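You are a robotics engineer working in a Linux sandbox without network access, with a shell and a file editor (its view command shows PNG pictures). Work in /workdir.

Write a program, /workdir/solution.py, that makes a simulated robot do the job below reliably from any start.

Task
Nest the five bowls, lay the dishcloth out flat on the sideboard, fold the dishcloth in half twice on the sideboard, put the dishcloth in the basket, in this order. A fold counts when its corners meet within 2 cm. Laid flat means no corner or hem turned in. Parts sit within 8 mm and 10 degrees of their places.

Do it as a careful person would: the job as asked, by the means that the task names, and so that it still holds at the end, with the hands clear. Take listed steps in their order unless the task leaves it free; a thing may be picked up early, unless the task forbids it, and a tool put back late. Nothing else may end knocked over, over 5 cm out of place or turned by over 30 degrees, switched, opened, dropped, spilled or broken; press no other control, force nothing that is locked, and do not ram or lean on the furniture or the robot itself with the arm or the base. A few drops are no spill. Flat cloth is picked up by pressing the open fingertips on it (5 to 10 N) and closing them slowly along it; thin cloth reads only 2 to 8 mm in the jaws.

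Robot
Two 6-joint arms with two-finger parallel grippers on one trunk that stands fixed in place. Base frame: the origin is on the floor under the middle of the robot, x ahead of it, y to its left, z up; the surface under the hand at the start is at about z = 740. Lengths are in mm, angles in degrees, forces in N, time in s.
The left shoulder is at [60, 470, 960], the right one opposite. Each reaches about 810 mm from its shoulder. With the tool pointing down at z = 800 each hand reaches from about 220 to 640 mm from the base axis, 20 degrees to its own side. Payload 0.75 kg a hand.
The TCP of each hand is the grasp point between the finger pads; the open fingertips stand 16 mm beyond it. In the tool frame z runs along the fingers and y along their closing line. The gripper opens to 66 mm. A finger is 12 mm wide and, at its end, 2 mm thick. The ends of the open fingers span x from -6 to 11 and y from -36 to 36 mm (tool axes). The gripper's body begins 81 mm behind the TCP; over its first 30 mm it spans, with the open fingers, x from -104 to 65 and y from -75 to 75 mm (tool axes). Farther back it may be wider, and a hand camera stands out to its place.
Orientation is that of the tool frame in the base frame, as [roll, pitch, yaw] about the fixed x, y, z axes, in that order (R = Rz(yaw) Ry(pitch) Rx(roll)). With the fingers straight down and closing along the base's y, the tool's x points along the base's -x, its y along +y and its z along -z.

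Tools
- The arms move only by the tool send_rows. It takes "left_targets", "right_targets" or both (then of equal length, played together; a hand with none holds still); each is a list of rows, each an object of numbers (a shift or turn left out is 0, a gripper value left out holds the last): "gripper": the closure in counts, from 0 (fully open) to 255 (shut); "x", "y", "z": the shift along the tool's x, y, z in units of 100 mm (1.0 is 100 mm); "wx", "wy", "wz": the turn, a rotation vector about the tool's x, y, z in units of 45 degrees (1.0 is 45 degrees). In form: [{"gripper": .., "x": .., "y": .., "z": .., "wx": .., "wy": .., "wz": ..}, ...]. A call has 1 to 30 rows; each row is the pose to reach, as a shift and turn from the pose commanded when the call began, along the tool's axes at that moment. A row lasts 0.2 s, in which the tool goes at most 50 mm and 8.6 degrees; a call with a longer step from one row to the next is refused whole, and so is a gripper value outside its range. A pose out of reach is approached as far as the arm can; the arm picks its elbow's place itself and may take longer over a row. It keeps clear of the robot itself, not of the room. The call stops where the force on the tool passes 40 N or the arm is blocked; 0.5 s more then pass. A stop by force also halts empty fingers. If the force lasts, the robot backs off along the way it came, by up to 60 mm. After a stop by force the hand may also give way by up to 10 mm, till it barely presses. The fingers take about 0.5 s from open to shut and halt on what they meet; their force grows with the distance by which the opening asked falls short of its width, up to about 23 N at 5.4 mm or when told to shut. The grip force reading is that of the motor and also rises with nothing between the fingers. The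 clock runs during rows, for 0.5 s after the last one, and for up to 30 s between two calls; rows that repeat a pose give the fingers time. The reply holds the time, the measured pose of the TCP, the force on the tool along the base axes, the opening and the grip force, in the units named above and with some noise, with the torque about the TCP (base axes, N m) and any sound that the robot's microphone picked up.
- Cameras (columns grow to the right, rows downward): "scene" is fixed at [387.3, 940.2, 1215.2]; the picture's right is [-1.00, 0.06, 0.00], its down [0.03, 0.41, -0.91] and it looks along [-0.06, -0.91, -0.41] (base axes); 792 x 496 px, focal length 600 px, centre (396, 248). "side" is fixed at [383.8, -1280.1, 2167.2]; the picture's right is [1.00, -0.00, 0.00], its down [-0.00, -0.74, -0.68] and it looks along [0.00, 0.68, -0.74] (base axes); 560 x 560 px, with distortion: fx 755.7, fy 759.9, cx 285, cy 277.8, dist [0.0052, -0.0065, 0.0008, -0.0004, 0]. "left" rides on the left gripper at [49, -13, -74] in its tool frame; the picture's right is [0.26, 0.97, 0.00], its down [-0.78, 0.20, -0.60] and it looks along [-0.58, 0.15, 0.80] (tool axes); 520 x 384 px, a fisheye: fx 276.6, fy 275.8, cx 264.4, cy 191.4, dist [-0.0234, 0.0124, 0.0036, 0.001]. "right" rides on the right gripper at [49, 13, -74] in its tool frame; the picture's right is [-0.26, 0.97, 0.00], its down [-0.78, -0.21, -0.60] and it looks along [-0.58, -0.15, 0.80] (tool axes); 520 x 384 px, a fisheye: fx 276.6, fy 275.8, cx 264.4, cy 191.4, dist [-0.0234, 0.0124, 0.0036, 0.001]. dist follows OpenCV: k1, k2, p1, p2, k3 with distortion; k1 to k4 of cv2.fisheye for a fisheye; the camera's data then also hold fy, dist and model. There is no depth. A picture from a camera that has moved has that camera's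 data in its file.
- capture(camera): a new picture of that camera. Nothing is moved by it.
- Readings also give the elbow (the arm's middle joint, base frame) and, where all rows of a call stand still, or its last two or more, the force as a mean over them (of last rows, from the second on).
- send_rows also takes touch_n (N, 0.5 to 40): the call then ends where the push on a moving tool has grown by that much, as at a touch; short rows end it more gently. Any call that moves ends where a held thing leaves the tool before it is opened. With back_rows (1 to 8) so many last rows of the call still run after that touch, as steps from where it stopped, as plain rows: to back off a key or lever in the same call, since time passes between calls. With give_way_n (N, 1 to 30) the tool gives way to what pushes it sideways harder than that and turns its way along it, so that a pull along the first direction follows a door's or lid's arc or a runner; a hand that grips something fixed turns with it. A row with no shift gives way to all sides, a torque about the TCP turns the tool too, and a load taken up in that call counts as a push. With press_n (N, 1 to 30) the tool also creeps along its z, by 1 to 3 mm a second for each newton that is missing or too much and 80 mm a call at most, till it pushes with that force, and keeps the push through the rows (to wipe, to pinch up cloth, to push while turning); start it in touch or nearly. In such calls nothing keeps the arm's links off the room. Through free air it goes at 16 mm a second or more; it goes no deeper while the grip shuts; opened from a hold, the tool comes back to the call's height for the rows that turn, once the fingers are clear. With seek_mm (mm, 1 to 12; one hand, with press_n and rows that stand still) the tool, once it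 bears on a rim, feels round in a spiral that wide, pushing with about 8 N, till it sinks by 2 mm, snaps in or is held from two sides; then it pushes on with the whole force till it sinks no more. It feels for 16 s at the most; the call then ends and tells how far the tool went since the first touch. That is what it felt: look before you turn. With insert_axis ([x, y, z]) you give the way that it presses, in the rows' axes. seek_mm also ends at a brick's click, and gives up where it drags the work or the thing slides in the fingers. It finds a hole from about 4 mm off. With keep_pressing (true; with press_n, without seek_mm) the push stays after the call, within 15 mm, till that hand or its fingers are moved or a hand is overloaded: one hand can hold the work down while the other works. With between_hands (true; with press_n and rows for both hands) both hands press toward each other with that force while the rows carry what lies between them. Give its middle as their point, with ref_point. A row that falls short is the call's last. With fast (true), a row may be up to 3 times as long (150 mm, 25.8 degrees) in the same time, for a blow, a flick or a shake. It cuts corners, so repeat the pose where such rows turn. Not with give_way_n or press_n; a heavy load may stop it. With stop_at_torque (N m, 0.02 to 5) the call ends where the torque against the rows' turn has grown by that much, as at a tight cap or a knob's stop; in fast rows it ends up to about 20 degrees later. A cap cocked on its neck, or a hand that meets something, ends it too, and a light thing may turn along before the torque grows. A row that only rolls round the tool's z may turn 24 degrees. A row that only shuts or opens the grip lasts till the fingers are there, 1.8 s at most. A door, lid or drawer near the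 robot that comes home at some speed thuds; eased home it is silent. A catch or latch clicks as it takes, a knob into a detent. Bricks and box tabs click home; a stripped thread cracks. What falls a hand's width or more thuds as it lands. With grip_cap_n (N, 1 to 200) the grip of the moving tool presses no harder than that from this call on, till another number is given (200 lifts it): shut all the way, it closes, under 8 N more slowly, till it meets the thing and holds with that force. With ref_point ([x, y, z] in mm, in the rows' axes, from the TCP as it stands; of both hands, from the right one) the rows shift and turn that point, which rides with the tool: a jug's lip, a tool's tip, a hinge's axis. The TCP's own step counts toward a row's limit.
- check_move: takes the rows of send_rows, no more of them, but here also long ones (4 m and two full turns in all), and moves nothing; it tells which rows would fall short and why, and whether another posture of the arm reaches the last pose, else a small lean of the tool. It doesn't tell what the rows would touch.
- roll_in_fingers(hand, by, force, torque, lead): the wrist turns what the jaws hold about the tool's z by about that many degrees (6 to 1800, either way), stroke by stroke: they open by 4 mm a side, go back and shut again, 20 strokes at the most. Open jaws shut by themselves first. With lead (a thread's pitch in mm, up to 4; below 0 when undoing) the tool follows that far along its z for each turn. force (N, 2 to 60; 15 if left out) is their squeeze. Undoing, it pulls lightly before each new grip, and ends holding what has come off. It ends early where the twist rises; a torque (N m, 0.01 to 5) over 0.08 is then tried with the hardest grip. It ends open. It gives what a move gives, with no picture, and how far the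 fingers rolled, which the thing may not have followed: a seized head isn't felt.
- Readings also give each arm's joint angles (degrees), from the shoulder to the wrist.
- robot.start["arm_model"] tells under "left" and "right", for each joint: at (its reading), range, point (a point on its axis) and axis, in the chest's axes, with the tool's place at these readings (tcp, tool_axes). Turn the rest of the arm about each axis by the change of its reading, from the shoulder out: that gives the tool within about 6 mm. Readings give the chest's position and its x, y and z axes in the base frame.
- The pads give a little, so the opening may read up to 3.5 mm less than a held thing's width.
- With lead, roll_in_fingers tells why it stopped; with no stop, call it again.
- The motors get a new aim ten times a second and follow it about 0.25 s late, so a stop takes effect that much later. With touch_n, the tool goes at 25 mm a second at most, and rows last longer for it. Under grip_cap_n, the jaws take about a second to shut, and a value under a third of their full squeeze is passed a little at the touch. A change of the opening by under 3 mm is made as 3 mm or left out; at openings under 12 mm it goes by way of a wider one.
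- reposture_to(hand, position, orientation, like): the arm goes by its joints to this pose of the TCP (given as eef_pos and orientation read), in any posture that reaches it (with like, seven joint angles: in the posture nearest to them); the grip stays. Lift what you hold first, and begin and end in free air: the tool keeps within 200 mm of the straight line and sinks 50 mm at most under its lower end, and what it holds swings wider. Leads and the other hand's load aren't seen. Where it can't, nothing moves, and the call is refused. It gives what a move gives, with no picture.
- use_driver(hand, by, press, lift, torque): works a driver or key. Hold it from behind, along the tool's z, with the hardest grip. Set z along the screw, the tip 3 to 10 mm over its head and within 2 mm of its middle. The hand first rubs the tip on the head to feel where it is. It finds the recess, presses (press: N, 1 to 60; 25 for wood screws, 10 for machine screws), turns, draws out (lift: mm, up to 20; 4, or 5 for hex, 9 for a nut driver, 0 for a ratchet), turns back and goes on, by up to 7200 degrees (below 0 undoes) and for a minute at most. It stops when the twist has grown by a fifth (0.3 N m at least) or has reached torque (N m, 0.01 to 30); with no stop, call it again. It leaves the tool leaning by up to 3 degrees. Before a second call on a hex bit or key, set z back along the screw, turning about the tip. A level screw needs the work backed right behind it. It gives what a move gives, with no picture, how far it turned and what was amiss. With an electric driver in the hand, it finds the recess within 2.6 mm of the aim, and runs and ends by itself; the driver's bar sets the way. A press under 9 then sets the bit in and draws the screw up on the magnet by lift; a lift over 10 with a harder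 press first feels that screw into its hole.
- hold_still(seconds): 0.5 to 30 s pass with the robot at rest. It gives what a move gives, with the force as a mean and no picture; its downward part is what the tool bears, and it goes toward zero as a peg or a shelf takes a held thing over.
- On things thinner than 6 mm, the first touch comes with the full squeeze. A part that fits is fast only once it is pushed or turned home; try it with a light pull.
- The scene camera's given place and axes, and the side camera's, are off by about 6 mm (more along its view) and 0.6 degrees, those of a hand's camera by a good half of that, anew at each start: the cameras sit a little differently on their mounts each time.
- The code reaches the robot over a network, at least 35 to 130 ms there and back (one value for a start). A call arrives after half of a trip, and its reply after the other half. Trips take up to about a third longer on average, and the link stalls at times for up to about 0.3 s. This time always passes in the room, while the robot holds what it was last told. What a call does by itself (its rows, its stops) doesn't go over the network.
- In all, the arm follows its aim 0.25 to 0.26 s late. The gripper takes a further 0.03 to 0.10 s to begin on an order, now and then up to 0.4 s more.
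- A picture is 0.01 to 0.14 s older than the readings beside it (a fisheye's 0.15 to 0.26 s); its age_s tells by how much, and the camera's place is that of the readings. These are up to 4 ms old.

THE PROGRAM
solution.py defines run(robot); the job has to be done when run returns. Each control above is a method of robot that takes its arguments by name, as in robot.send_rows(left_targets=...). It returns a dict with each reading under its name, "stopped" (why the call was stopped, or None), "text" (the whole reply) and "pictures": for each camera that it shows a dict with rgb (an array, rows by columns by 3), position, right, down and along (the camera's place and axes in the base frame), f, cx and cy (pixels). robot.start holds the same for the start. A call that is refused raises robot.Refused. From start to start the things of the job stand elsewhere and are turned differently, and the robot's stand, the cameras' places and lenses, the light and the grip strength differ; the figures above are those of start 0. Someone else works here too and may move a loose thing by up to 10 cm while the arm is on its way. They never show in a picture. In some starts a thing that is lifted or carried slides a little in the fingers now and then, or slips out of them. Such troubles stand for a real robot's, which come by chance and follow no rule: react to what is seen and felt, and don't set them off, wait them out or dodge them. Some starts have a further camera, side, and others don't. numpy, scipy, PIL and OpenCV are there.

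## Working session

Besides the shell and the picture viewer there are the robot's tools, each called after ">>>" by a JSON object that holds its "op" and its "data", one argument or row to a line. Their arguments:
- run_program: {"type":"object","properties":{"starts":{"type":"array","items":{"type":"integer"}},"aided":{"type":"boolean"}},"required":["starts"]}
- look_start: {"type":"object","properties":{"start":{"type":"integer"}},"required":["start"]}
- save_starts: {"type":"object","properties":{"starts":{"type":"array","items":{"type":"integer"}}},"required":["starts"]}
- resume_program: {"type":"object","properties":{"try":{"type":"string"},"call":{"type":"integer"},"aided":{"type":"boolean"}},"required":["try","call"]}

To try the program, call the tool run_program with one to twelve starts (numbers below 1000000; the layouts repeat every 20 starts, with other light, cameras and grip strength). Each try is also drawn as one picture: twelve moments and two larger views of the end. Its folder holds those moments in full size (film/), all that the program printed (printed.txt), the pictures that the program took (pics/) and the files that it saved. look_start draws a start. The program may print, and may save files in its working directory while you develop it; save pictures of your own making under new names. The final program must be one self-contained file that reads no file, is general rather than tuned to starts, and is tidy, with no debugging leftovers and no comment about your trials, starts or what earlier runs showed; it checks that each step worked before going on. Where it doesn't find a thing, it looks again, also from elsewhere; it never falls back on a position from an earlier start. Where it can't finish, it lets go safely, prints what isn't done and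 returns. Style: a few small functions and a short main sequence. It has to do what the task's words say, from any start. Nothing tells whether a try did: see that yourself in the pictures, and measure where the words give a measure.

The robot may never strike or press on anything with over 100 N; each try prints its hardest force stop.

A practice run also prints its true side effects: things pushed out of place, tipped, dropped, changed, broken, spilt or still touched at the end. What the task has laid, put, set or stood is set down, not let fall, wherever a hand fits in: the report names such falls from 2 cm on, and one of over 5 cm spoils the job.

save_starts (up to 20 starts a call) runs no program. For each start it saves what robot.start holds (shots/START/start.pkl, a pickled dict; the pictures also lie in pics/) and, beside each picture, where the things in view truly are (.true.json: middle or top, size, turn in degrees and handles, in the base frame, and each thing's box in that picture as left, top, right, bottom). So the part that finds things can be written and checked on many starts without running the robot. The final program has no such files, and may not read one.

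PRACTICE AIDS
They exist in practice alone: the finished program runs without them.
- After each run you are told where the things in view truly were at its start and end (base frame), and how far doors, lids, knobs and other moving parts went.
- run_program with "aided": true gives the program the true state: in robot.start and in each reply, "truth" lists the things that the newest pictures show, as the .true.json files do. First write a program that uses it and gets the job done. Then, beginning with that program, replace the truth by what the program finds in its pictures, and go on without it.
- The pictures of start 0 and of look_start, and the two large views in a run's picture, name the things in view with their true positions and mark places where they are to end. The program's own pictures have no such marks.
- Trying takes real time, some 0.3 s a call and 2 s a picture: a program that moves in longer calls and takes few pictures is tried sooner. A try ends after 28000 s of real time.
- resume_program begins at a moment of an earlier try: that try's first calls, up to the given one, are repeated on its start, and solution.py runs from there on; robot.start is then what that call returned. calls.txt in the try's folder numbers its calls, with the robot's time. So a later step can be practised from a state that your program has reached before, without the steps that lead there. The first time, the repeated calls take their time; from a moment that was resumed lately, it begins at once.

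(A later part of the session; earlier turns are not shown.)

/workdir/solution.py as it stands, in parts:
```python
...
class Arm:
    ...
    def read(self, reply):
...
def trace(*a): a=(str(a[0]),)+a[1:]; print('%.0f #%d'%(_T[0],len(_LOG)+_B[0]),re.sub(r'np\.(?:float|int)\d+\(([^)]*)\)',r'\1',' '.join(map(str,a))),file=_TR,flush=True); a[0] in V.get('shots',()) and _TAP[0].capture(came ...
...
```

View /workdir/v/a.jpg

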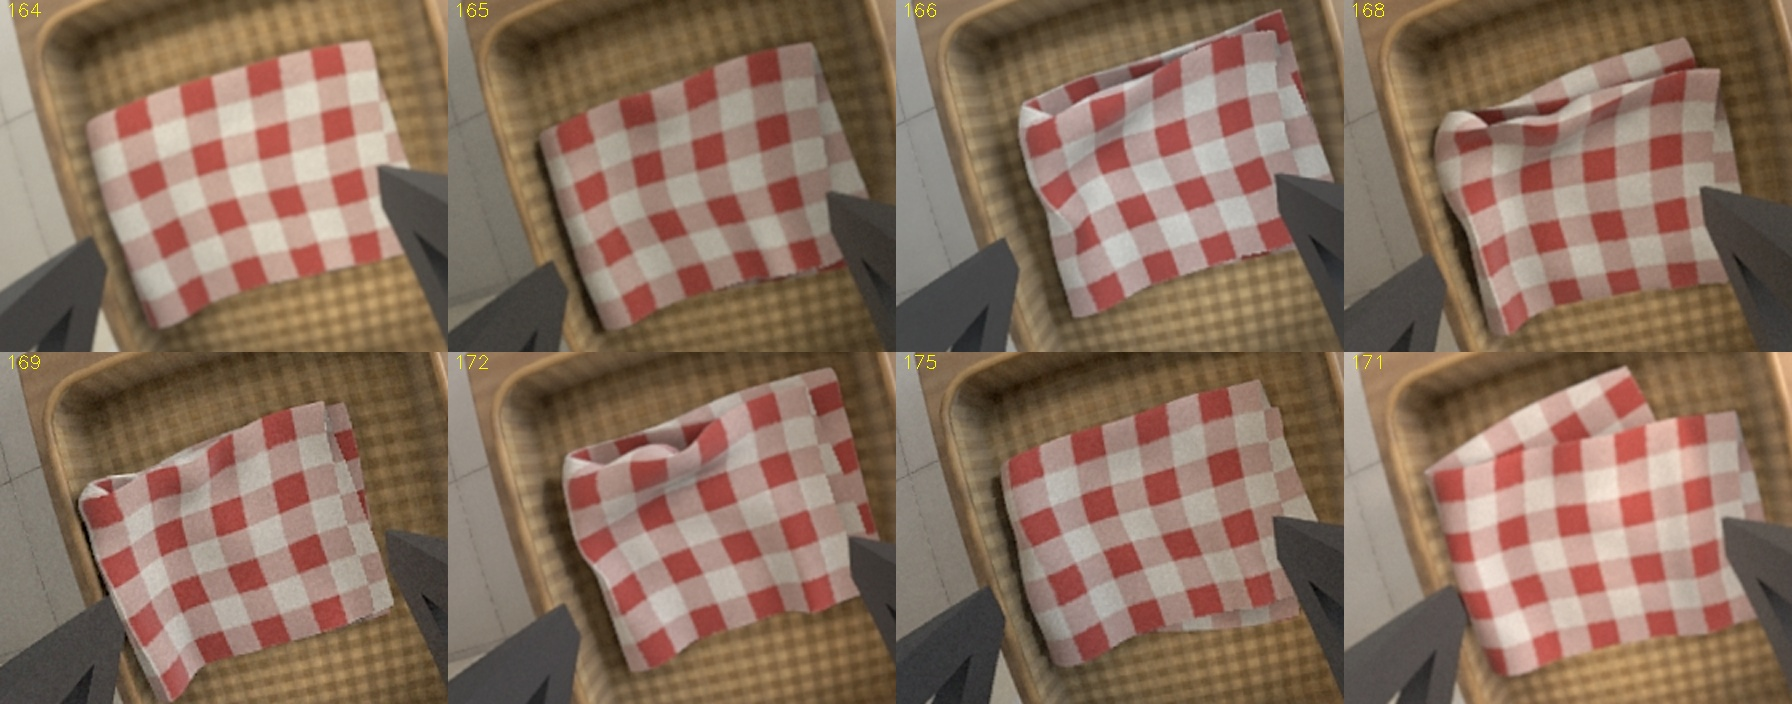

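```bash
cd /workdir && cat > dev/bk2.py <<'E'
# change of the corners (relative to NR, in the quarter's frame) from fold2 to scooped and to the end
import re,glob,sys,numpy as np
for r in sorted(sum([glob.glob('runs/%s_start*'%b) for b in sys.argv[1:]],[])):
    try: t=open(r+'/trace.txt').read()
    except: continue
    if 'checkpoint fold2' not in t: continue
    v=re.search(r' V (.*)',t); t=t[t.index('checkpoint fold2'):]; S={}; w='-'; top=None
    for l in t.split('\n'):
        m=re.search(r'SPREAD (\S+) at (\[.*?\]) (\[\[.*\]\]) top (\d+)',l)
        if not m: continue
        k=l.split()[1 if l.startswith('check') else 2]; C=np.array(eval(m[3])); top=top or int(m[4])-740
        if k=='scooped': w=l.split()[3]
        if k=='OUTLINE' and 'scooped' in S: k='end'
        S[k]=(C-C[1])[:,:2],float(m[1])
    if 'fold2' not in S or 'scooped' not in S: continue
    f=lambda k:' '.join('%3d,%3d'%tuple(x) for x in (S[k][0]-S['fold2'][0])[[2,0,3]]) if k in S else '-'
    print(r[5:8],r[-3:],'h%2d w%s'%(top,w),'| sc FR,NL,FL',f('scooped'),'| end',f('end'),'| %.0f -> %s'%(S['fold2'][1],S['end'][1] if 'end' in S else '-'))
E
python3 dev/bk2.py 088 089 090 091 092 093 094 095 096 097 098 099 100; for r in 089 090 092 094 095 096 097 098; do f=$(ls runs/${r}_start*/solution.py | head -1); echo $r $(sed -n '/^def put_in_basket/,/way = /p' $f | grep -E "spot|scoop" | head -2 | cut -c1-130) $(grep -o "deep=.*" $f | head -1 | cut -c1-120); done
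```

```text
088 115 h53 w10.5 | sc FR,NL,FL  -1,  0   1, -5  -1, -3 | end - | 49 -> -
089 125 h29 w4.2 | sc FR,NL,FL   1,  0  -3, -6   1,-11 | end   3, -2  -2, -9  -1,-12 | 30 -> 24.9
089 126 h23 w2.1 | sc FR,NL,FL   0,  0  -1, -1   5, -7 | end   0,  1   1,-11   4,-18 | 33 -> 29.8
089 127 h22 w5.5 | sc FR,NL,FL  -1,  0  -4, -4  -6,-15 | end   0, -1   1, -3  -3,-13 | 40 -> 37.5
089 128 h25 w1.8 | sc FR,NL,FL   1,  0   0,  0   2, -3 | end   0,  2  -8, -1   2,-10 | 22 -> 35.6
089 129 h34 w2.4 | sc FR,NL,FL   2,  0  -3,  2   1, -3 | end  -2,  9 -12, -1  -2, -7 | 30 -> 38.0
089 130 h32 w3.8 | sc FR,NL,FL   0,  0   1,  0   6, -9 | end   2,  4   2, -3  19,-21 | 21 -> 36.1
089 131 h21 w3.2 | sc FR,NL,FL   0,  0  -1, -2   1, -6 | end  -2,  6   6, -4   4, -4 | 48 -> 44.6
089 132 h26 w3.0 | sc FR,NL,FL  -1,  0  -1, -1   3, -9 | end   1,  2   1, -5   5,-15 | 21 -> 29.5
089 133 h43 w4.2 | sc FR,NL,FL   0,  0  -8, -1  -4,-11 | end   0,  0  -8,  2  -7, -8 | 19 -> 25.5
089 134 h38 w9.9 | sc FR,NL,FL   0,  0  -1,  0  -2, -8 | end   1, -1  -4,  2  -7, -9 | 24 -> 29.2
089 135 h23 w4.2 | sc FR,NL,FL   0,  0  -2, -2  -3, -9 | end   1,  0  -1, -2  -4,-11 | 19 -> 19.0
090 136 h33 w3.5 | sc FR,NL,FL   1,  0   2, -2   1, -4 | end   0,  3   2,-11   6,-14 | 30 -> 30.2
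090 137 h42 w4.1 | sc FR,NL,FL   1,  0   3, -2   4, -5 | end  -1,  8  19,-19  12,-21 | 33 -> 48.5
090 142 h30 w4.9 | sc FR,NL,FL  -1,  0   0,  2   1, -3 | end  -1,  6   4, -8   8,-14 | 65 -> 74.6
090 143 h45 w0.0 | sc FR,NL,FL   0,  0   0,  1   0,  0 | end - | 45 -> -
090 144 h38 w2.1 | sc FR,NL,FL   1,  0   0,  0   2, -7 | end   0,  4  -7, -7  -1, -8 | 30 -> 30.8
090 146 h33 w3.8 | sc FR,NL,FL   0,  0   0,  0   0,  0 | end  -2,  4   3, -1   6,  0 | 20 -> 17.5
092 124 h31 w5.4 | sc FR,NL,FL   1,  0   0, -1   0, -3 | end  -4,  5  -3, -4  -5, -6 | 41 -> 38.2
092 126 h38 w8.4 | sc FR,NL,FL   0,  2  -3,  2  -6, -4 | end  -2,  1  -2, -2  -7, -6 | 16 -> 13.4
092 131 h37 w4.0 | sc FR,NL,FL   0,  0  -1,  1  -3, -6 | end   3,  4  -3,  7  -5,  0 | 33 -> 32.9
092 138 h32 w4.4 | sc FR,NL,FL   0,  0   0,  0   0, -7 | end  -2,  9  -1,  2   0,-10 | 35 -> 28.7
092 140 h30 w4.8 | sc FR,NL,FL   0,  0   1, -2   0, -3 | end  -2,  7   5, -5   4, -7 | 43 -> 32.8
092 141 h32 w4.2 | sc FR,NL,FL   2, -1   0,  2  -1, -1 | end   0,  4  -5, 10  -4,  2 | 52 -> 48.8
092 144 h40 w3.8 | sc FR,NL,FL   0, -1   1,  0   0,  0 | end   0,  7   5,  2   3,  3 | 28 -> 28.0
094 122 h45 w6.5 | sc FR,NL,FL   0,  0   0,  0   0, -1 | end - | 16 -> -
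095 120 h36 w4.6 | sc FR,NL,FL   0,  1   0,  0   0,  0 | end   1,  7   2,  1   0,  1 | 38 -> 34.0
095 121 h37 w3.8 | sc FR,NL,FL   0,  0   0,  0   1, -2 | end  -1,  8   6,  0   5, -1 | 32 -> 26.3
095 123 h34 w4.4 | sc FR,NL,FL   0,  1  -1,  2  -1,  0 | end  -2,  1   2, -6   1, -8 | 23 -> 24.2
095 124 h33 w4.7 | sc FR,NL,FL   0,  1   0, -1  -1, -4 | end  -7,  9  -1, -4  -1, -6 | 25 -> 17.5
095 126 h36 w4.0 | sc FR,NL,FL  -1,  1  -3,  1  -4, -9 | end  -2,  4   2,  0  -4,-12 | 15 -> 18.9
095 127 h38 w8.7 | sc FR,NL,FL   1, -1   1, -1   0, -5 | end  -1,  3   2,  0   0,-11 | 18 -> 22.9
095 128 h45 w3.8 | sc FR,NL,FL   0,  1   0,  1   0,  1 | end  -2, 14   5,  7   5,  6 | 72 -> 63.7
095 129 h34 w3.8 | sc FR,NL,FL   0,  0   1, -1   4, -7 | end  -2, -1   8, -6   8,-13 | 23 -> 19.3
095 130 h33 w8.9 | sc FR,NL,FL   0,  0   1, -1   2, -2 | end   5, -1   3,  1   1,-13 | 33 -> 39.0
095 131 h34 w7.6 | sc FR,NL,FL   0,  0   1,  0   1, -1 | end  -2,  3  -4, 25   2, -9 | 38 -> 37.5
095 134 h46 w3.3 | sc FR,NL,FL   1,  1   1,  0   1,  0 | end   0,  7  10,  5   4,  5 | 54 -> 50.6
096 120 h49 w7.5 | sc FR,NL,FL   2, -1   2,  0   2, -1 | end   7,  2   6, -1   2,  0 | 30 -> 35.1
096 122 h31 w10.1 | sc FR,NL,FL   1,  0   1,  0   1, -1 | end  -1,  0   0,  2  -3, -3 | 33 -> 30.7
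096 126 h32 w4.2 | sc FR,NL,FL   0,  2   0,  1   0, -3 | end  -2,  5   3,  0   1, -6 | 24 -> 26.3
096 128 h32 w4.8 | sc FR,NL,FL   1,  0   0,  0   2, -3 | end  -1,  1   6, -9  13,-16 | 45 -> 34.9
097 129 h39 w4.3 | sc FR,NL,FL  -1, -1  -2,  1  -1,  1 | end  -2, 15  22, 10  17,  5 | 83 -> 68.3
097 130 h38 w2.7 | sc FR,NL,FL   1,  0   0,  1   0, -1 | end  -1, 11  -4, 27   8,  6 | 20 -> 36.4
097 133 h46 w4.0 | sc FR,NL,FL   0, -1   0,  1   0,  1 | end  -3,  1  10, 24   8, 14 | 41 -> 47.2
097 134 h38 w2.3 | sc FR,NL,FL   0,  0  -1,  0   0,  0 | end  -4,  5   2, -2   3,  4 | 12 -> 12.4
097 135 h42 w3.6 | sc FR,NL,FL   2,  0   2, -1   4, -2 | end  -4,  8  10,  8  13, -3 | 39 -> 30.1
097 138 h35 w3.3 | sc FR,NL,FL   0, -1   1, -1   3, -2 | end   1, 10   6, -8  16, -1 | 29 -> 45.1
097 139 h41 w2.4 | sc FR,NL,FL   0,  1   2, -4   1, -3 | end   2,  6  -4, 14   0, -1 | 29 -> 39.5
098 140 h49 w3.7 | sc FR,NL,FL  -2, -2  -1,  0  -1,  0 | end -23, 29   2,  1  -3,  2 | 53 -> 16.1
098 142 h43 w4.1 | sc FR,NL,FL  -2,  2   0,  1   0,  1 | end  -3,  6  -5,  8  -9,  7 | 47 -> 51.1
098 143 h49 w4.2 | sc FR,NL,FL   0,  0   0,  0  -1,  0 | end  -4,  9   6,  4   4,  7 | 20 -> 14.5
098 144 h38 w3.5 | sc FR,NL,FL   0,  1   0, -1   0, -1 | end -10, 26   1,-14   1,-13 | 52 -> 46.9
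098 146 h65 w0.0 | sc FR,NL,FL   0,  0   0,  0   0,  1 | end - | 32 -> -
098 147 h44 w8.6 | sc FR,NL,FL   1,  0   1,  0   1,  0 | end  13, -2   8,  0   3,  0 | 24 -> 36.5
098 149 h39 w3.8 | sc FR,NL,FL   1, -1   0,  0   2, -6 | end   1, -1   1, -5   0,-15 | 34 -> 37.2
098 150 h42 w2.6 | sc FR,NL,FL   2,  0   1,  0   0,  1 | end   2,  7   3,  3   9,-13 | 38 -> 42.8
098 151 h41 w2.1 | sc FR,NL,FL   0,  0   3,  0   6, -2 | end  14, -6  11, -5  19,-27 | 17 -> 30.5
099 153 h37 w9.9 | sc FR,NL,FL   0,  1   0,  1   0,  0 | end   2, -1 -11, -1  -8,-11 | 52 -> 52.8
099 154 h38 w9.6 | sc FR,NL,FL  -1,  0  -7,  0  -8, -8 | end  -2,  0 -14,  6 -16, -6 | 17 -> 31.2
099 155 h23 w0.0 | sc FR,NL,FL   0,  0   0,  0   0,  0 | end - | 20 -> -
099 161 h26 w3.2 | sc FR,NL,FL   1,  0   0,  0   2, -6 | end  -1,  2   0,  4  -1,-14 | 21 -> 22.2
100 164 h21 w3.3 | sc FR,NL,FL   0,  0   1,  0  -1, -1 | end  -4,  8  11,  0   5, -4 | 49 -> 38.1
100 165 h24 w9.4 | sc FR,NL,FL   0,  1   0,  0  -6,  5 | end   0, -1 -14, 16  -8, -8 | 16 -> 30.4
100 166 h42 w8.4 | sc FR,NL,FL   0,  0   0,  0   1, -2 | end   4, 10 -11, -6  -7,-18 | 35 -> 34.0
100 168 h40 w4.1 | sc FR,NL,FL   0,  1   0, -2  -4, -1 | end  -2,  6   4,  6   7,-12 | 15 -> 27.4
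100 169 h39 w3.1 | sc FR,NL,FL   0,  0   0,  0   0, -8 | end   1,  1   0,  0  -1, -8 | 8 -> 14.6
100 171 h56 w3.2 | sc FR,NL,FL   0,  1   0,  0  -7, -2 | end   4, -1   3, 94  -4, 91 | 89 -> 64.7
100 172 h45 w9.6 | sc FR,NL,FL   2,  0  -2, -3  -1,  2 | end   1,  5  -5, -7  -3,-22 | 20 -> 28.4
100 175 h26 w3.8 | sc FR,NL,FL   0, -1  -2,  0  -2, -2 | end   0,  4 -18, 30 -14,  4 | 12 -> 42.4
089 spot, entry = at(crease + 12 NOTES.md __pycache__ dev old pics runs shots solution.py src src_070 src_088 src_091 src_096 src_098 start0 v level(heading + 90), 5), basket + 150 NOTES.md __pycache__ dev old pics runs shots solution.py src src_070 src_088 src_091 src_096 src_098 start0 v level(turned + 90) scoop(body, arm, hold(spot, 5, heading, 30))
090 spot, entry = at(crease + V['deep'] NOTES.md __pycache__ dev old pics runs shots solution.py src src_070 src_088 src_091 src_096 src_098 start0 v level(heading + 90), V['low']), basket + 150 NOTES.md __pycache__ dev old pics runs shots solution.py src src_070 src_088 src_091 src_096 src_098 start0 v level(turned + 90) scoop(body, arm, hold(spot, V['low'], heading, V['lean']), V['open'], V['back'] NOTES.md __pycache__ dev old pics runs shots solution.py src src_070 src_088 src_091 src_096 src_098 start0 v level(heading - 90)) deep=12,low=4,lean=45,open=40,back=22),dict(deep=20,low=4,lean=45,open=40,back=30),dict(deep=20,low=5,lean=35,open=40,ba
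092 spot, entry = at(crease + V['deep'] NOTES.md __pycache__ dev old pics runs shots solution.py src src_070 src_088 src_091 src_096 src_098 start0 v level(heading + 90), V['low']), basket + 150 NOTES.md __pycache__ dev old pics runs shots solution.py src src_070 src_088 src_091 src_096 src_098 start0 v level(turned + 90) scoop(body, arm, hold(spot, V['low'], heading, V['lean']), V['open'], V['back'] NOTES.md __pycache__ dev old pics runs shots solution.py src src_070 src_088 src_091 src_096 src_098 start0 v level(heading - 90)) deep=20,low=4,lean=45,open=40,back=30)
094 spot, entry = at(crease + V['deep'] NOTES.md __pycache__ dev old pics runs shots solution.py src src_070 src_088 src_091 src_096 src_098 start0 v level(heading + 90), V['low']), basket + 150 NOTES.md __pycache__ dev old pics runs shots solution.py src src_070 src_088 src_091 src_096 src_098 start0 v level(turned + 90) scoop(body, arm, hold(spot, V['low'], heading, V['lean']), V['open'], V['back'] NOTES.md __pycache__ dev old pics runs shots solution.py src src_070 src_088 src_091 src_096 src_098 start0 v level(heading - 90)) deep=20,low=4,lean=45,open=40,back=30)
095 spot, entry = at(crease + V['deep'] NOTES.md __pycache__ dev old pics runs shots solution.py src src_070 src_088 src_091 src_096 src_098 start0 v level(heading + 90), V['low']), basket + 150 NOTES.md __pycache__ dev old pics runs shots solution.py src src_070 src_088 src_091 src_096 src_098 start0 v level(turned + 90) scoop(body, arm, hold(spot, V['low'], heading, V['lean']), V['open'], V['back'] NOTES.md __pycache__ dev old pics runs shots solution.py src src_070 src_088 src_091 src_096 src_098 start0 v level(heading - 90)) deep=20,low=4,lean=45,open=40,back=30)
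096 spot, entry = at(crease + V['deep'] NOTES.md __pycache__ dev old pics runs shots solution.py src src_070 src_088 src_091 src_096 src_098 start0 v level(heading + 90), V['low']), basket + 150 NOTES.md __pycache__ dev old pics runs shots solution.py src src_070 src_088 src_091 src_096 src_098 start0 v level(turned + 90) scoop(body, arm, hold(spot, V['low'], heading, V['lean']), V['open'], V['back'] NOTES.md __pycache__ dev old pics runs shots solution.py src src_070 src_088 src_091 src_096 src_098 start0 v level(heading - 90)) deep=20,low=4,lean=45,open=40,back=30)
097 spot, entry = at(crease + V['deep'] NOTES.md __pycache__ dev old pics runs shots solution.py src src_070 src_088 src_091 src_096 src_098 start0 v level(heading + 90), V['low']), basket + 150 NOTES.md __pycache__ dev old pics runs shots solution.py src src_070 src_088 src_091 src_096 src_098 start0 v level(turned + 90) scoop(body, arm, hold(spot, V['low'], heading, V['lean']), V['open'], V['back'] NOTES.md __pycache__ dev old pics runs shots solution.py src src_070 src_088 src_091 src_096 src_098 start0 v level(heading - 90)) deep=20,low=4,lean=45,open=40,back=30)
098 spot, entry = at(crease + V['deep'] NOTES.md __pycache__ dev old pics runs shots solution.py src src_070 src_088 src_091 src_096 src_098 start0 v level(heading + 90), V['low']), basket + 150 NOTES.md __pycache__ dev old pics runs shots solution.py src src_070 src_088 src_091 src_096 src_098 start0 v level(turned + 90) scoop(body, arm, hold(spot, V['low'], heading, V['lean']), V['open'], V['back'] NOTES.md __pycache__ dev old pics runs shots solution.py src src_070 src_088 src_091 src_096 src_098 start0 v level(heading - 90)) deep=20,low=4,lean=45,open=40,back=30)
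```

```bash
cd /workdir && for d in runs/100_start*; do echo -n "${d: -3} "; sed -n '/checkpoint fold2/,$p' $d/trace.txt | grep OUTLINE | sed -E 's/^[0-9]+ #[0-9]+ OUTLINE//; s/\[\[.*\]\]//; s/open.*//' | tr '\n' ' '; echo; done; python3 - <<'E'
import glob,cv2,numpy as np,re
def pics(s,c): return sorted(glob.glob('runs/100_start%s/pics/*_%s.png'%(s,c)))
T=[]
for s,k in ((164,5),(165,4),(166,5),(168,4),(169,5),(172,5),(175,5),(171,4)):
    R=pics(s,'right'); im=cv2.imread(R[-k])[10:230,110:390]; im=cv2.resize(im,None,fx=1.6,fy=1.6,interpolation=cv2.INTER_CUBIC)
    cv2.putText(im,str(s),(5,16),0,0.6,(0,255,255),1); T.append(im)
im=np.vstack([np.hstack(T[:4]),np.hstack(T[4:])]); im=(255*(im/255.)**0.75).astype(np.uint8)
cv2.imwrite('v/a.jpg',im)
E
```

```text
164  [379.  28.] [154. 199.] 6 26043 | SPREAD 49.0 at [428, 111, 742]  top 761   [ 443. -364.] [151. 191.] 1 24659 | SPREAD 38.1 at [500, -285, 746]  top 769  
165  [388.  39.] [159. 189.] 3 25257 | SPREAD 15.6 at [437, 116, 742]  top 764   [ 444. -367.] [144. 192.] 4 23999 | SPREAD 30.4 at [501, -280, 747]  top 768  
166  [399.  29.] [186. 161.] 89 25652 | SPREAD 34.7 at [461, 116, 742]  top 782   [ 433. -358.] [147. 193.] 7 23119 | SPREAD 34.0 at [484, -259, 753]  top 777  
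167 
168  [397.  18.] [186. 161.] 89 25769 | SPREAD 15.1 at [456, 95, 742]  top 780   [ 438. -371.] [154. 190.] 3 23629 | SPREAD 27.4 at [500, -290, 751]  top 778  
169  [405.  22.] [188. 154.] 90 24748 | SPREAD 8.3 at [468, 105, 744]  top 779   [ 439. -382.] [159. 178.] 3 23553 | SPREAD 14.6 at [494, -299, 748]  top 792  
170 
171  [396.  19.] [172. 163.] 77 23045 | SPREAD 88.9 at [451, 67, 748]  top 796   [ 422. -363.] [177. 201.] 1 28010 | SPREAD 64.7 at [486, -285, 746]  top 774  
172  [389.  23.] [176. 162.] 90 25117 | SPREAD 20.1 at [446, 99, 742]  top 785   [ 426. -352.] [150. 186.] 5 23871 | SPREAD 28.4 at [481, -266, 749]  top 786  
173 
174 
175  [380.  31.] [182. 153.] 90 24441 | SPREAD 11.6 at [442, 110, 743]  top 766   [ 428. -365.] [150. 189.] 1 23880 | SPREAD 42.4 at [498, -280, 747]  top 771  
```

View /workdir/v/a.jpg

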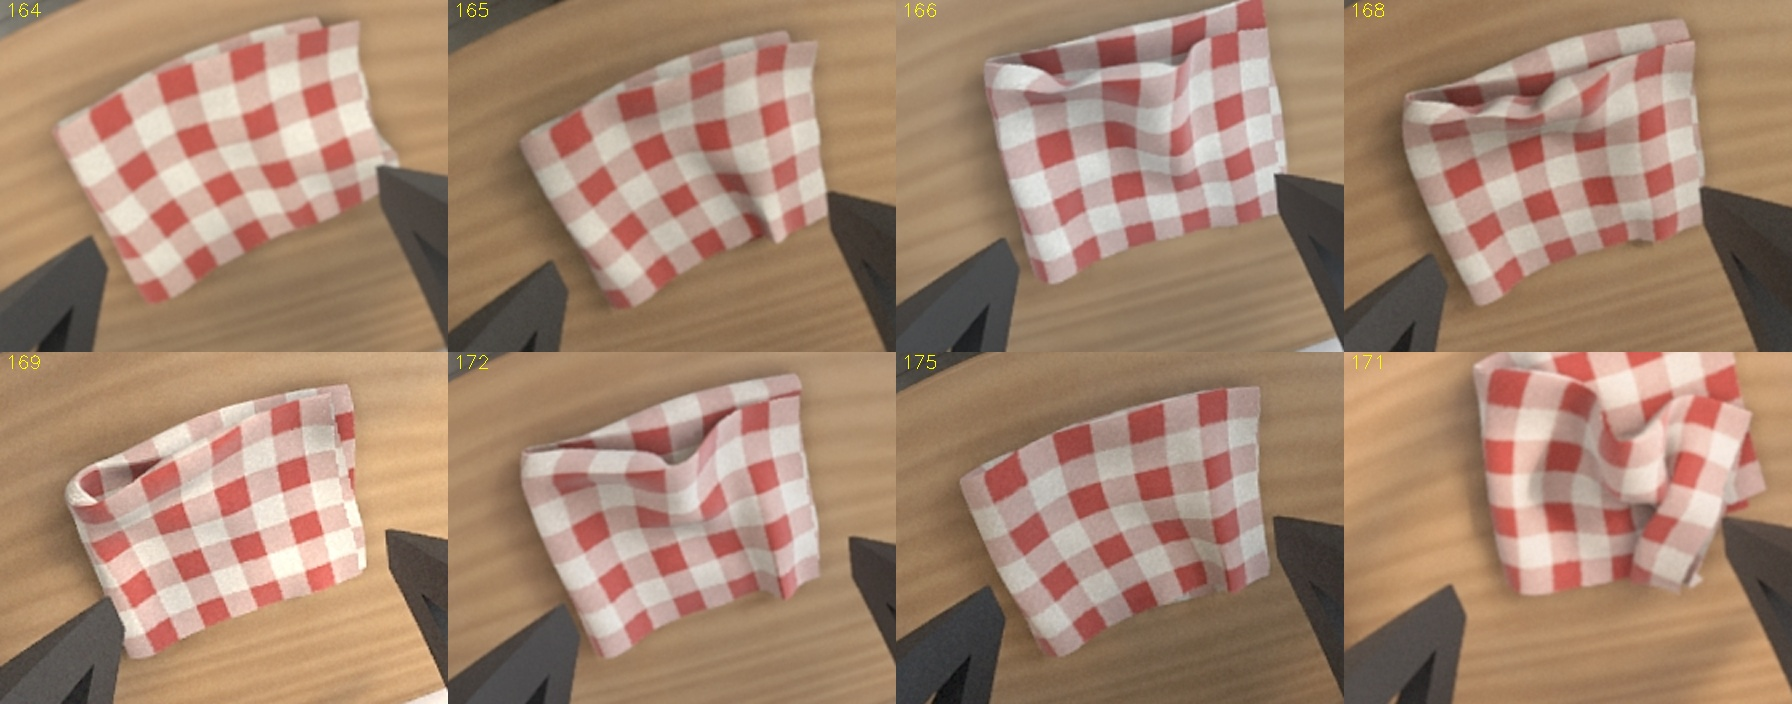

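```bash
cd /workdir
cp -r src src_100; cat src/4_bowls.py
```

```text
# ---------------------------------------------------------------- nesting the bowls

BITE = 11.0                                   # how far the fingertips go down a bowl's wall
CARRY = 62.0                                  # height of a carried bowl's foot: over all the rims
NARROWING = np.geomspace(12, 0.8, 10)
WATCH = at((380, -90), 170), pointing(90, 32, 90)     # from here the right hand sees the bowls
NEST_Y = 368.0                                # with the nest this far left, the cloth can be spread


def find_bowl(view, bowl, bowls, within=130):
    """Update the bowl's place from a view; False if it does not show there, standing upright."""
    sights, weights = bowl.sightings(view, bowls, within)
    if len(sights) < 18:
        return False
    height = bowl.place[2] - TOP
    middle = view.on_level(bowl.blob(view, within).mean(0), height + 0.7 * bowl.height)
    best, best_count = None, 0
    for start in (bowl.place, middle):
        xy = fit(lambda xy: bowl.misses(view, sights, at(xy, height)) * weights,
                 start[:2], (60, 60), NARROWING)
        count = (abs(bowl.misses(view, sights, at(xy, height))) < 2.5).sum()
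        if count > best_count:
            best, best_count = xy, count
    span = bowl.rim / np.linalg.norm(middle - view.eye) * view.focal[0]
    if best_count < max(0.45 * len(sights), 0.4 * span):
        return False
    bowl.place = at(best, height)
    return True


def search_bowl(body, bowl):
    """Look for a bowl from over its last place, then from over other parts of the sideboard."""
    bowl.place = at(bowl.place)
    for point in (bowl.place, at((400, 330)), at((520, 300)), at((480, 150)), at((360, 150))):
        view = overlook(body, body.left, point + 25 * UP, 270)
        for other in body.bowls:
            if other is not bowl and other.place[2] == TOP:
                find_bowl(view, other, body.bowls)
        if find_bowl(view, bowl, body.bowls, 250):
            return
    raise Unfinished(f"the {bowl.name} bowl was not found standing upright")


def rim_grip(bowl, foot, side, flip, lean):
    """Pose of the fingers astride the bowl's wall, at the heading that side names."""
    out = level(side)
    down, across = -unit(UP + bowl.flare * out), flip * unit(out - bowl.flare * UP)
    axes = np.column_stack([np.cross(across, down), across, down]) @ turn([0, lean, 0])
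    return foot + UP * (bowl.height - BITE) + out * (bowl.rim - 1.3 - bowl.flare * BITE), axes


def grip_cost(body, bowl, foot, side, flip, lean):
    """How awkward a grip is for the left arm."""
    pose = rim_grip(bowl, foot, side, flip, lean)
    facing = abs(bearing(-pose[1][:, 0]))
    if body.room(pose) < 8 or facing > 125:
        return np.inf
    ease = min(body.left.ease(pose), body.left.ease(shifted(pose, CARRY * UP)))
    return (np.inf if ease < 0 else max(0, 25 - ease) + max(0, 30 - body.room(pose))
            + 0.2 * abs(lean) + 0.02 * facing)


def plan_grip(body, bowl):
    """Choose a grip (side, flip, lean) that suits both the bowl's place and the nest's."""
    def crowding(side):
        finger = bowl.place + level(side) * (bowl.rim + 12)
        gap = min(apart(other.place, finger) - other.rim for other in body.bowls if other is not bowl)
        return 3 * max(0, 22 - gap)

    plans, sides = [], range(0, 360, 15)
    for flip in (-1, 1):
        for lean in (0, -12, 12, -24, 24):
            puts = np.array([grip_cost(body, bowl, body.bowls[0].place, side, flip, lean) for side in sides])
            for side in sides:
                cost = grip_cost(body, bowl, bowl.place, side, flip, lean) + crowding(side)
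                plans.append((cost + (puts + swing_cost(np.array(sides) - side)).min(), side, flip, lean))
    if not np.isfinite(min(plans)[0]):
        raise Unfinished(f"the {bowl.name} bowl is out of reach")
    return min(plans)[1:]


def swing_cost(degrees):
    swing = abs((degrees + 180) % 360 - 180)
    return np.where(swing <= 90, 0.05 * swing, np.inf)


def pick_bowl(body, bowl):
    """Line up over a bowl, take it by its rim and lift it; the grip that holds it."""
    arm = body.left
    for _ in range(5):
        planned, grip = bowl.place, plan_grip(body, bowl)
        lift = UP * (68 + BITE - bowl.height)
        travel(body, arm, shifted(rim_grip(bowl, planned, *grip), lift), width=OPEN, tolerance=2.5, rest=2)
        if not find_bowl(body.look(arm), bowl, body.bowls):
            search_bowl(body, bowl)
        elif apart(bowl.place, planned) < 12:
            break
        trace("MOVED", bowl.name, planned.round(), bowl.place.round())
    else:
        raise Unfinished(f"the {bowl.name} bowl could not be lined up")
    trace("pick", bowl.name, bowl.place.round(1), (bowl.place - planned).round(1), grip)
    pose = rim_grip(bowl, bowl.place, *grip)
    body.fingers([arm], 22)
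    body.go({arm: [shifted(pose, 22 * unit(UP + bowl.flare * level(grip[0]))), pose]}, speed=70, tolerance=1.2)
    body.fingers([arm], 0, rows=4)
    carry(body, [{arm: shifted(pose, CARRY * UP)}], speed=90)
    return grip


def follow_nest(body, view):
    """If a view shows that the nest has been moved, note its new place and return True."""
    base = body.bowls[0]
    before = base.place
    if not find_bowl(view, base, body.bowls) or apart(base.place, before) < 10:
        trace("watch", (base.place - before).round(1))
        base.place = before
        return False
    trace("NEST MOVED", before.round(), base.place.round())
    for bowl in body.bowls[1:]:
        if bowl.place[2] > TOP:
            bowl.place = bowl.place + base.place - before
    return True


def lower_into_nest(body, bowl, grip):
    """Carry the held bowl over the nest, which the other hand's camera watches, and set it in."""
    arm, base, host = body.left, body.bowls[0], body.bowls[body.bowls.index(bowl) - 1]
    for _ in range(4):
        put = min(range(0, 360, 15), key=lambda side: (
            grip_cost(body, bowl, base.place, side, *grip[1:]) + swing_cost(side - grip[0])))
        carry(body, [{arm: rim_grip(bowl, at(base.place, CARRY), put, *grip[1:])}], speed=130, tolerance=2)
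        if not follow_nest(body, body.look(body.right)):
            break
    middle, seat = (host.place + base.place) / 2 + level(put), base.height - bowl.height
    carry(body, [{arm: rim_grip(bowl, at(middle, seat + 26), put, *grip[1:])}], speed=80, tolerance=1.2)
    trace("held", bowl.name, 11)
    body.go({arm: [rim_grip(bowl, at(middle, seat + 11), put, *grip[1:])]}, speed=40)
    body.fingers([arm], 8, rows=3)
    body.go({arm: [shifted(arm.goal, 22 * unit(UP + bowl.flare * level(put)))]}, speed=60, rest=0)


def is_nested(body, bowl):
    """Look whether the bowl sits upright in the middle of the nest."""
    base, before = body.bowls[0], bowl.place
    for distance in (190, 250):
        view = overlook(body, body.left, at(base.place, 50), distance)
        bowl.place = at(base.place, base.height - bowl.height)
        if find_bowl(view, bowl, body.bowls, 60) and apart(bowl.place, base.place) < 9:
            trace("nested", bowl.name, (bowl.place - base.place).round(1))
            return True
        trace("NOT NESTED", bowl.name, (bowl.place - base.place).round(1))
        bowl.place = before
        follow_nest(body, view)
    return False


def nest_bowls(body):
    for bowl in body.bowls[1:]:
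        for _ in range(4):
            try:
                travel(body, body.right, WATCH, rest=0)
                lower_into_nest(body, bowl, pick_bowl(body, bowl))
            except Mishap as why:
                trace("MISHAP", why)
                bowl.place = at(body.left.pose[0])
                let_go(body, [body.left])
            if is_nested(body, bowl):
                break
            search_bowl(body, bowl)
        else:
            raise Unfinished(f"the {bowl.name} bowl could not be nested")


def make_room(body):
    """Push the nest to the left, cradled between the open fingertips, till the cloth has room."""
    arm, base = body.left, body.bowls[0]

    def cradle(foot_y, height):
        return at((base.place[0], foot_y - 44), height), pointing(90, 24, 90)

    for _ in range(3):
        if base.place[1] > NEST_Y - 18:
            return
        travel(body, arm, cradle(base.place[1] - 22, 75), width=OPEN, rest=2)
        if follow_nest(body, body.look(arm)):
            continue
        body.go({arm: [cradle(base.place[1] - 16, 18)]}, speed=70, tolerance=2)
        body.go({arm: [cradle(NEST_Y, 18)]}, speed=40, rest=2)
        body.go({arm: [cradle(NEST_Y - 20, 22), cradle(NEST_Y - 25, 80)]}, speed=70)
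        view = overlook(body, arm, at((base.place[0], NEST_Y), 50), 250)
        for bowl in body.bowls:
            bowl.place = np.array([bowl.place[0], NEST_Y, bowl.place[2]])
        follow_nest(body, view)
    raise Unfinished("the nest could not be pushed aside to make room for the cloth")
```

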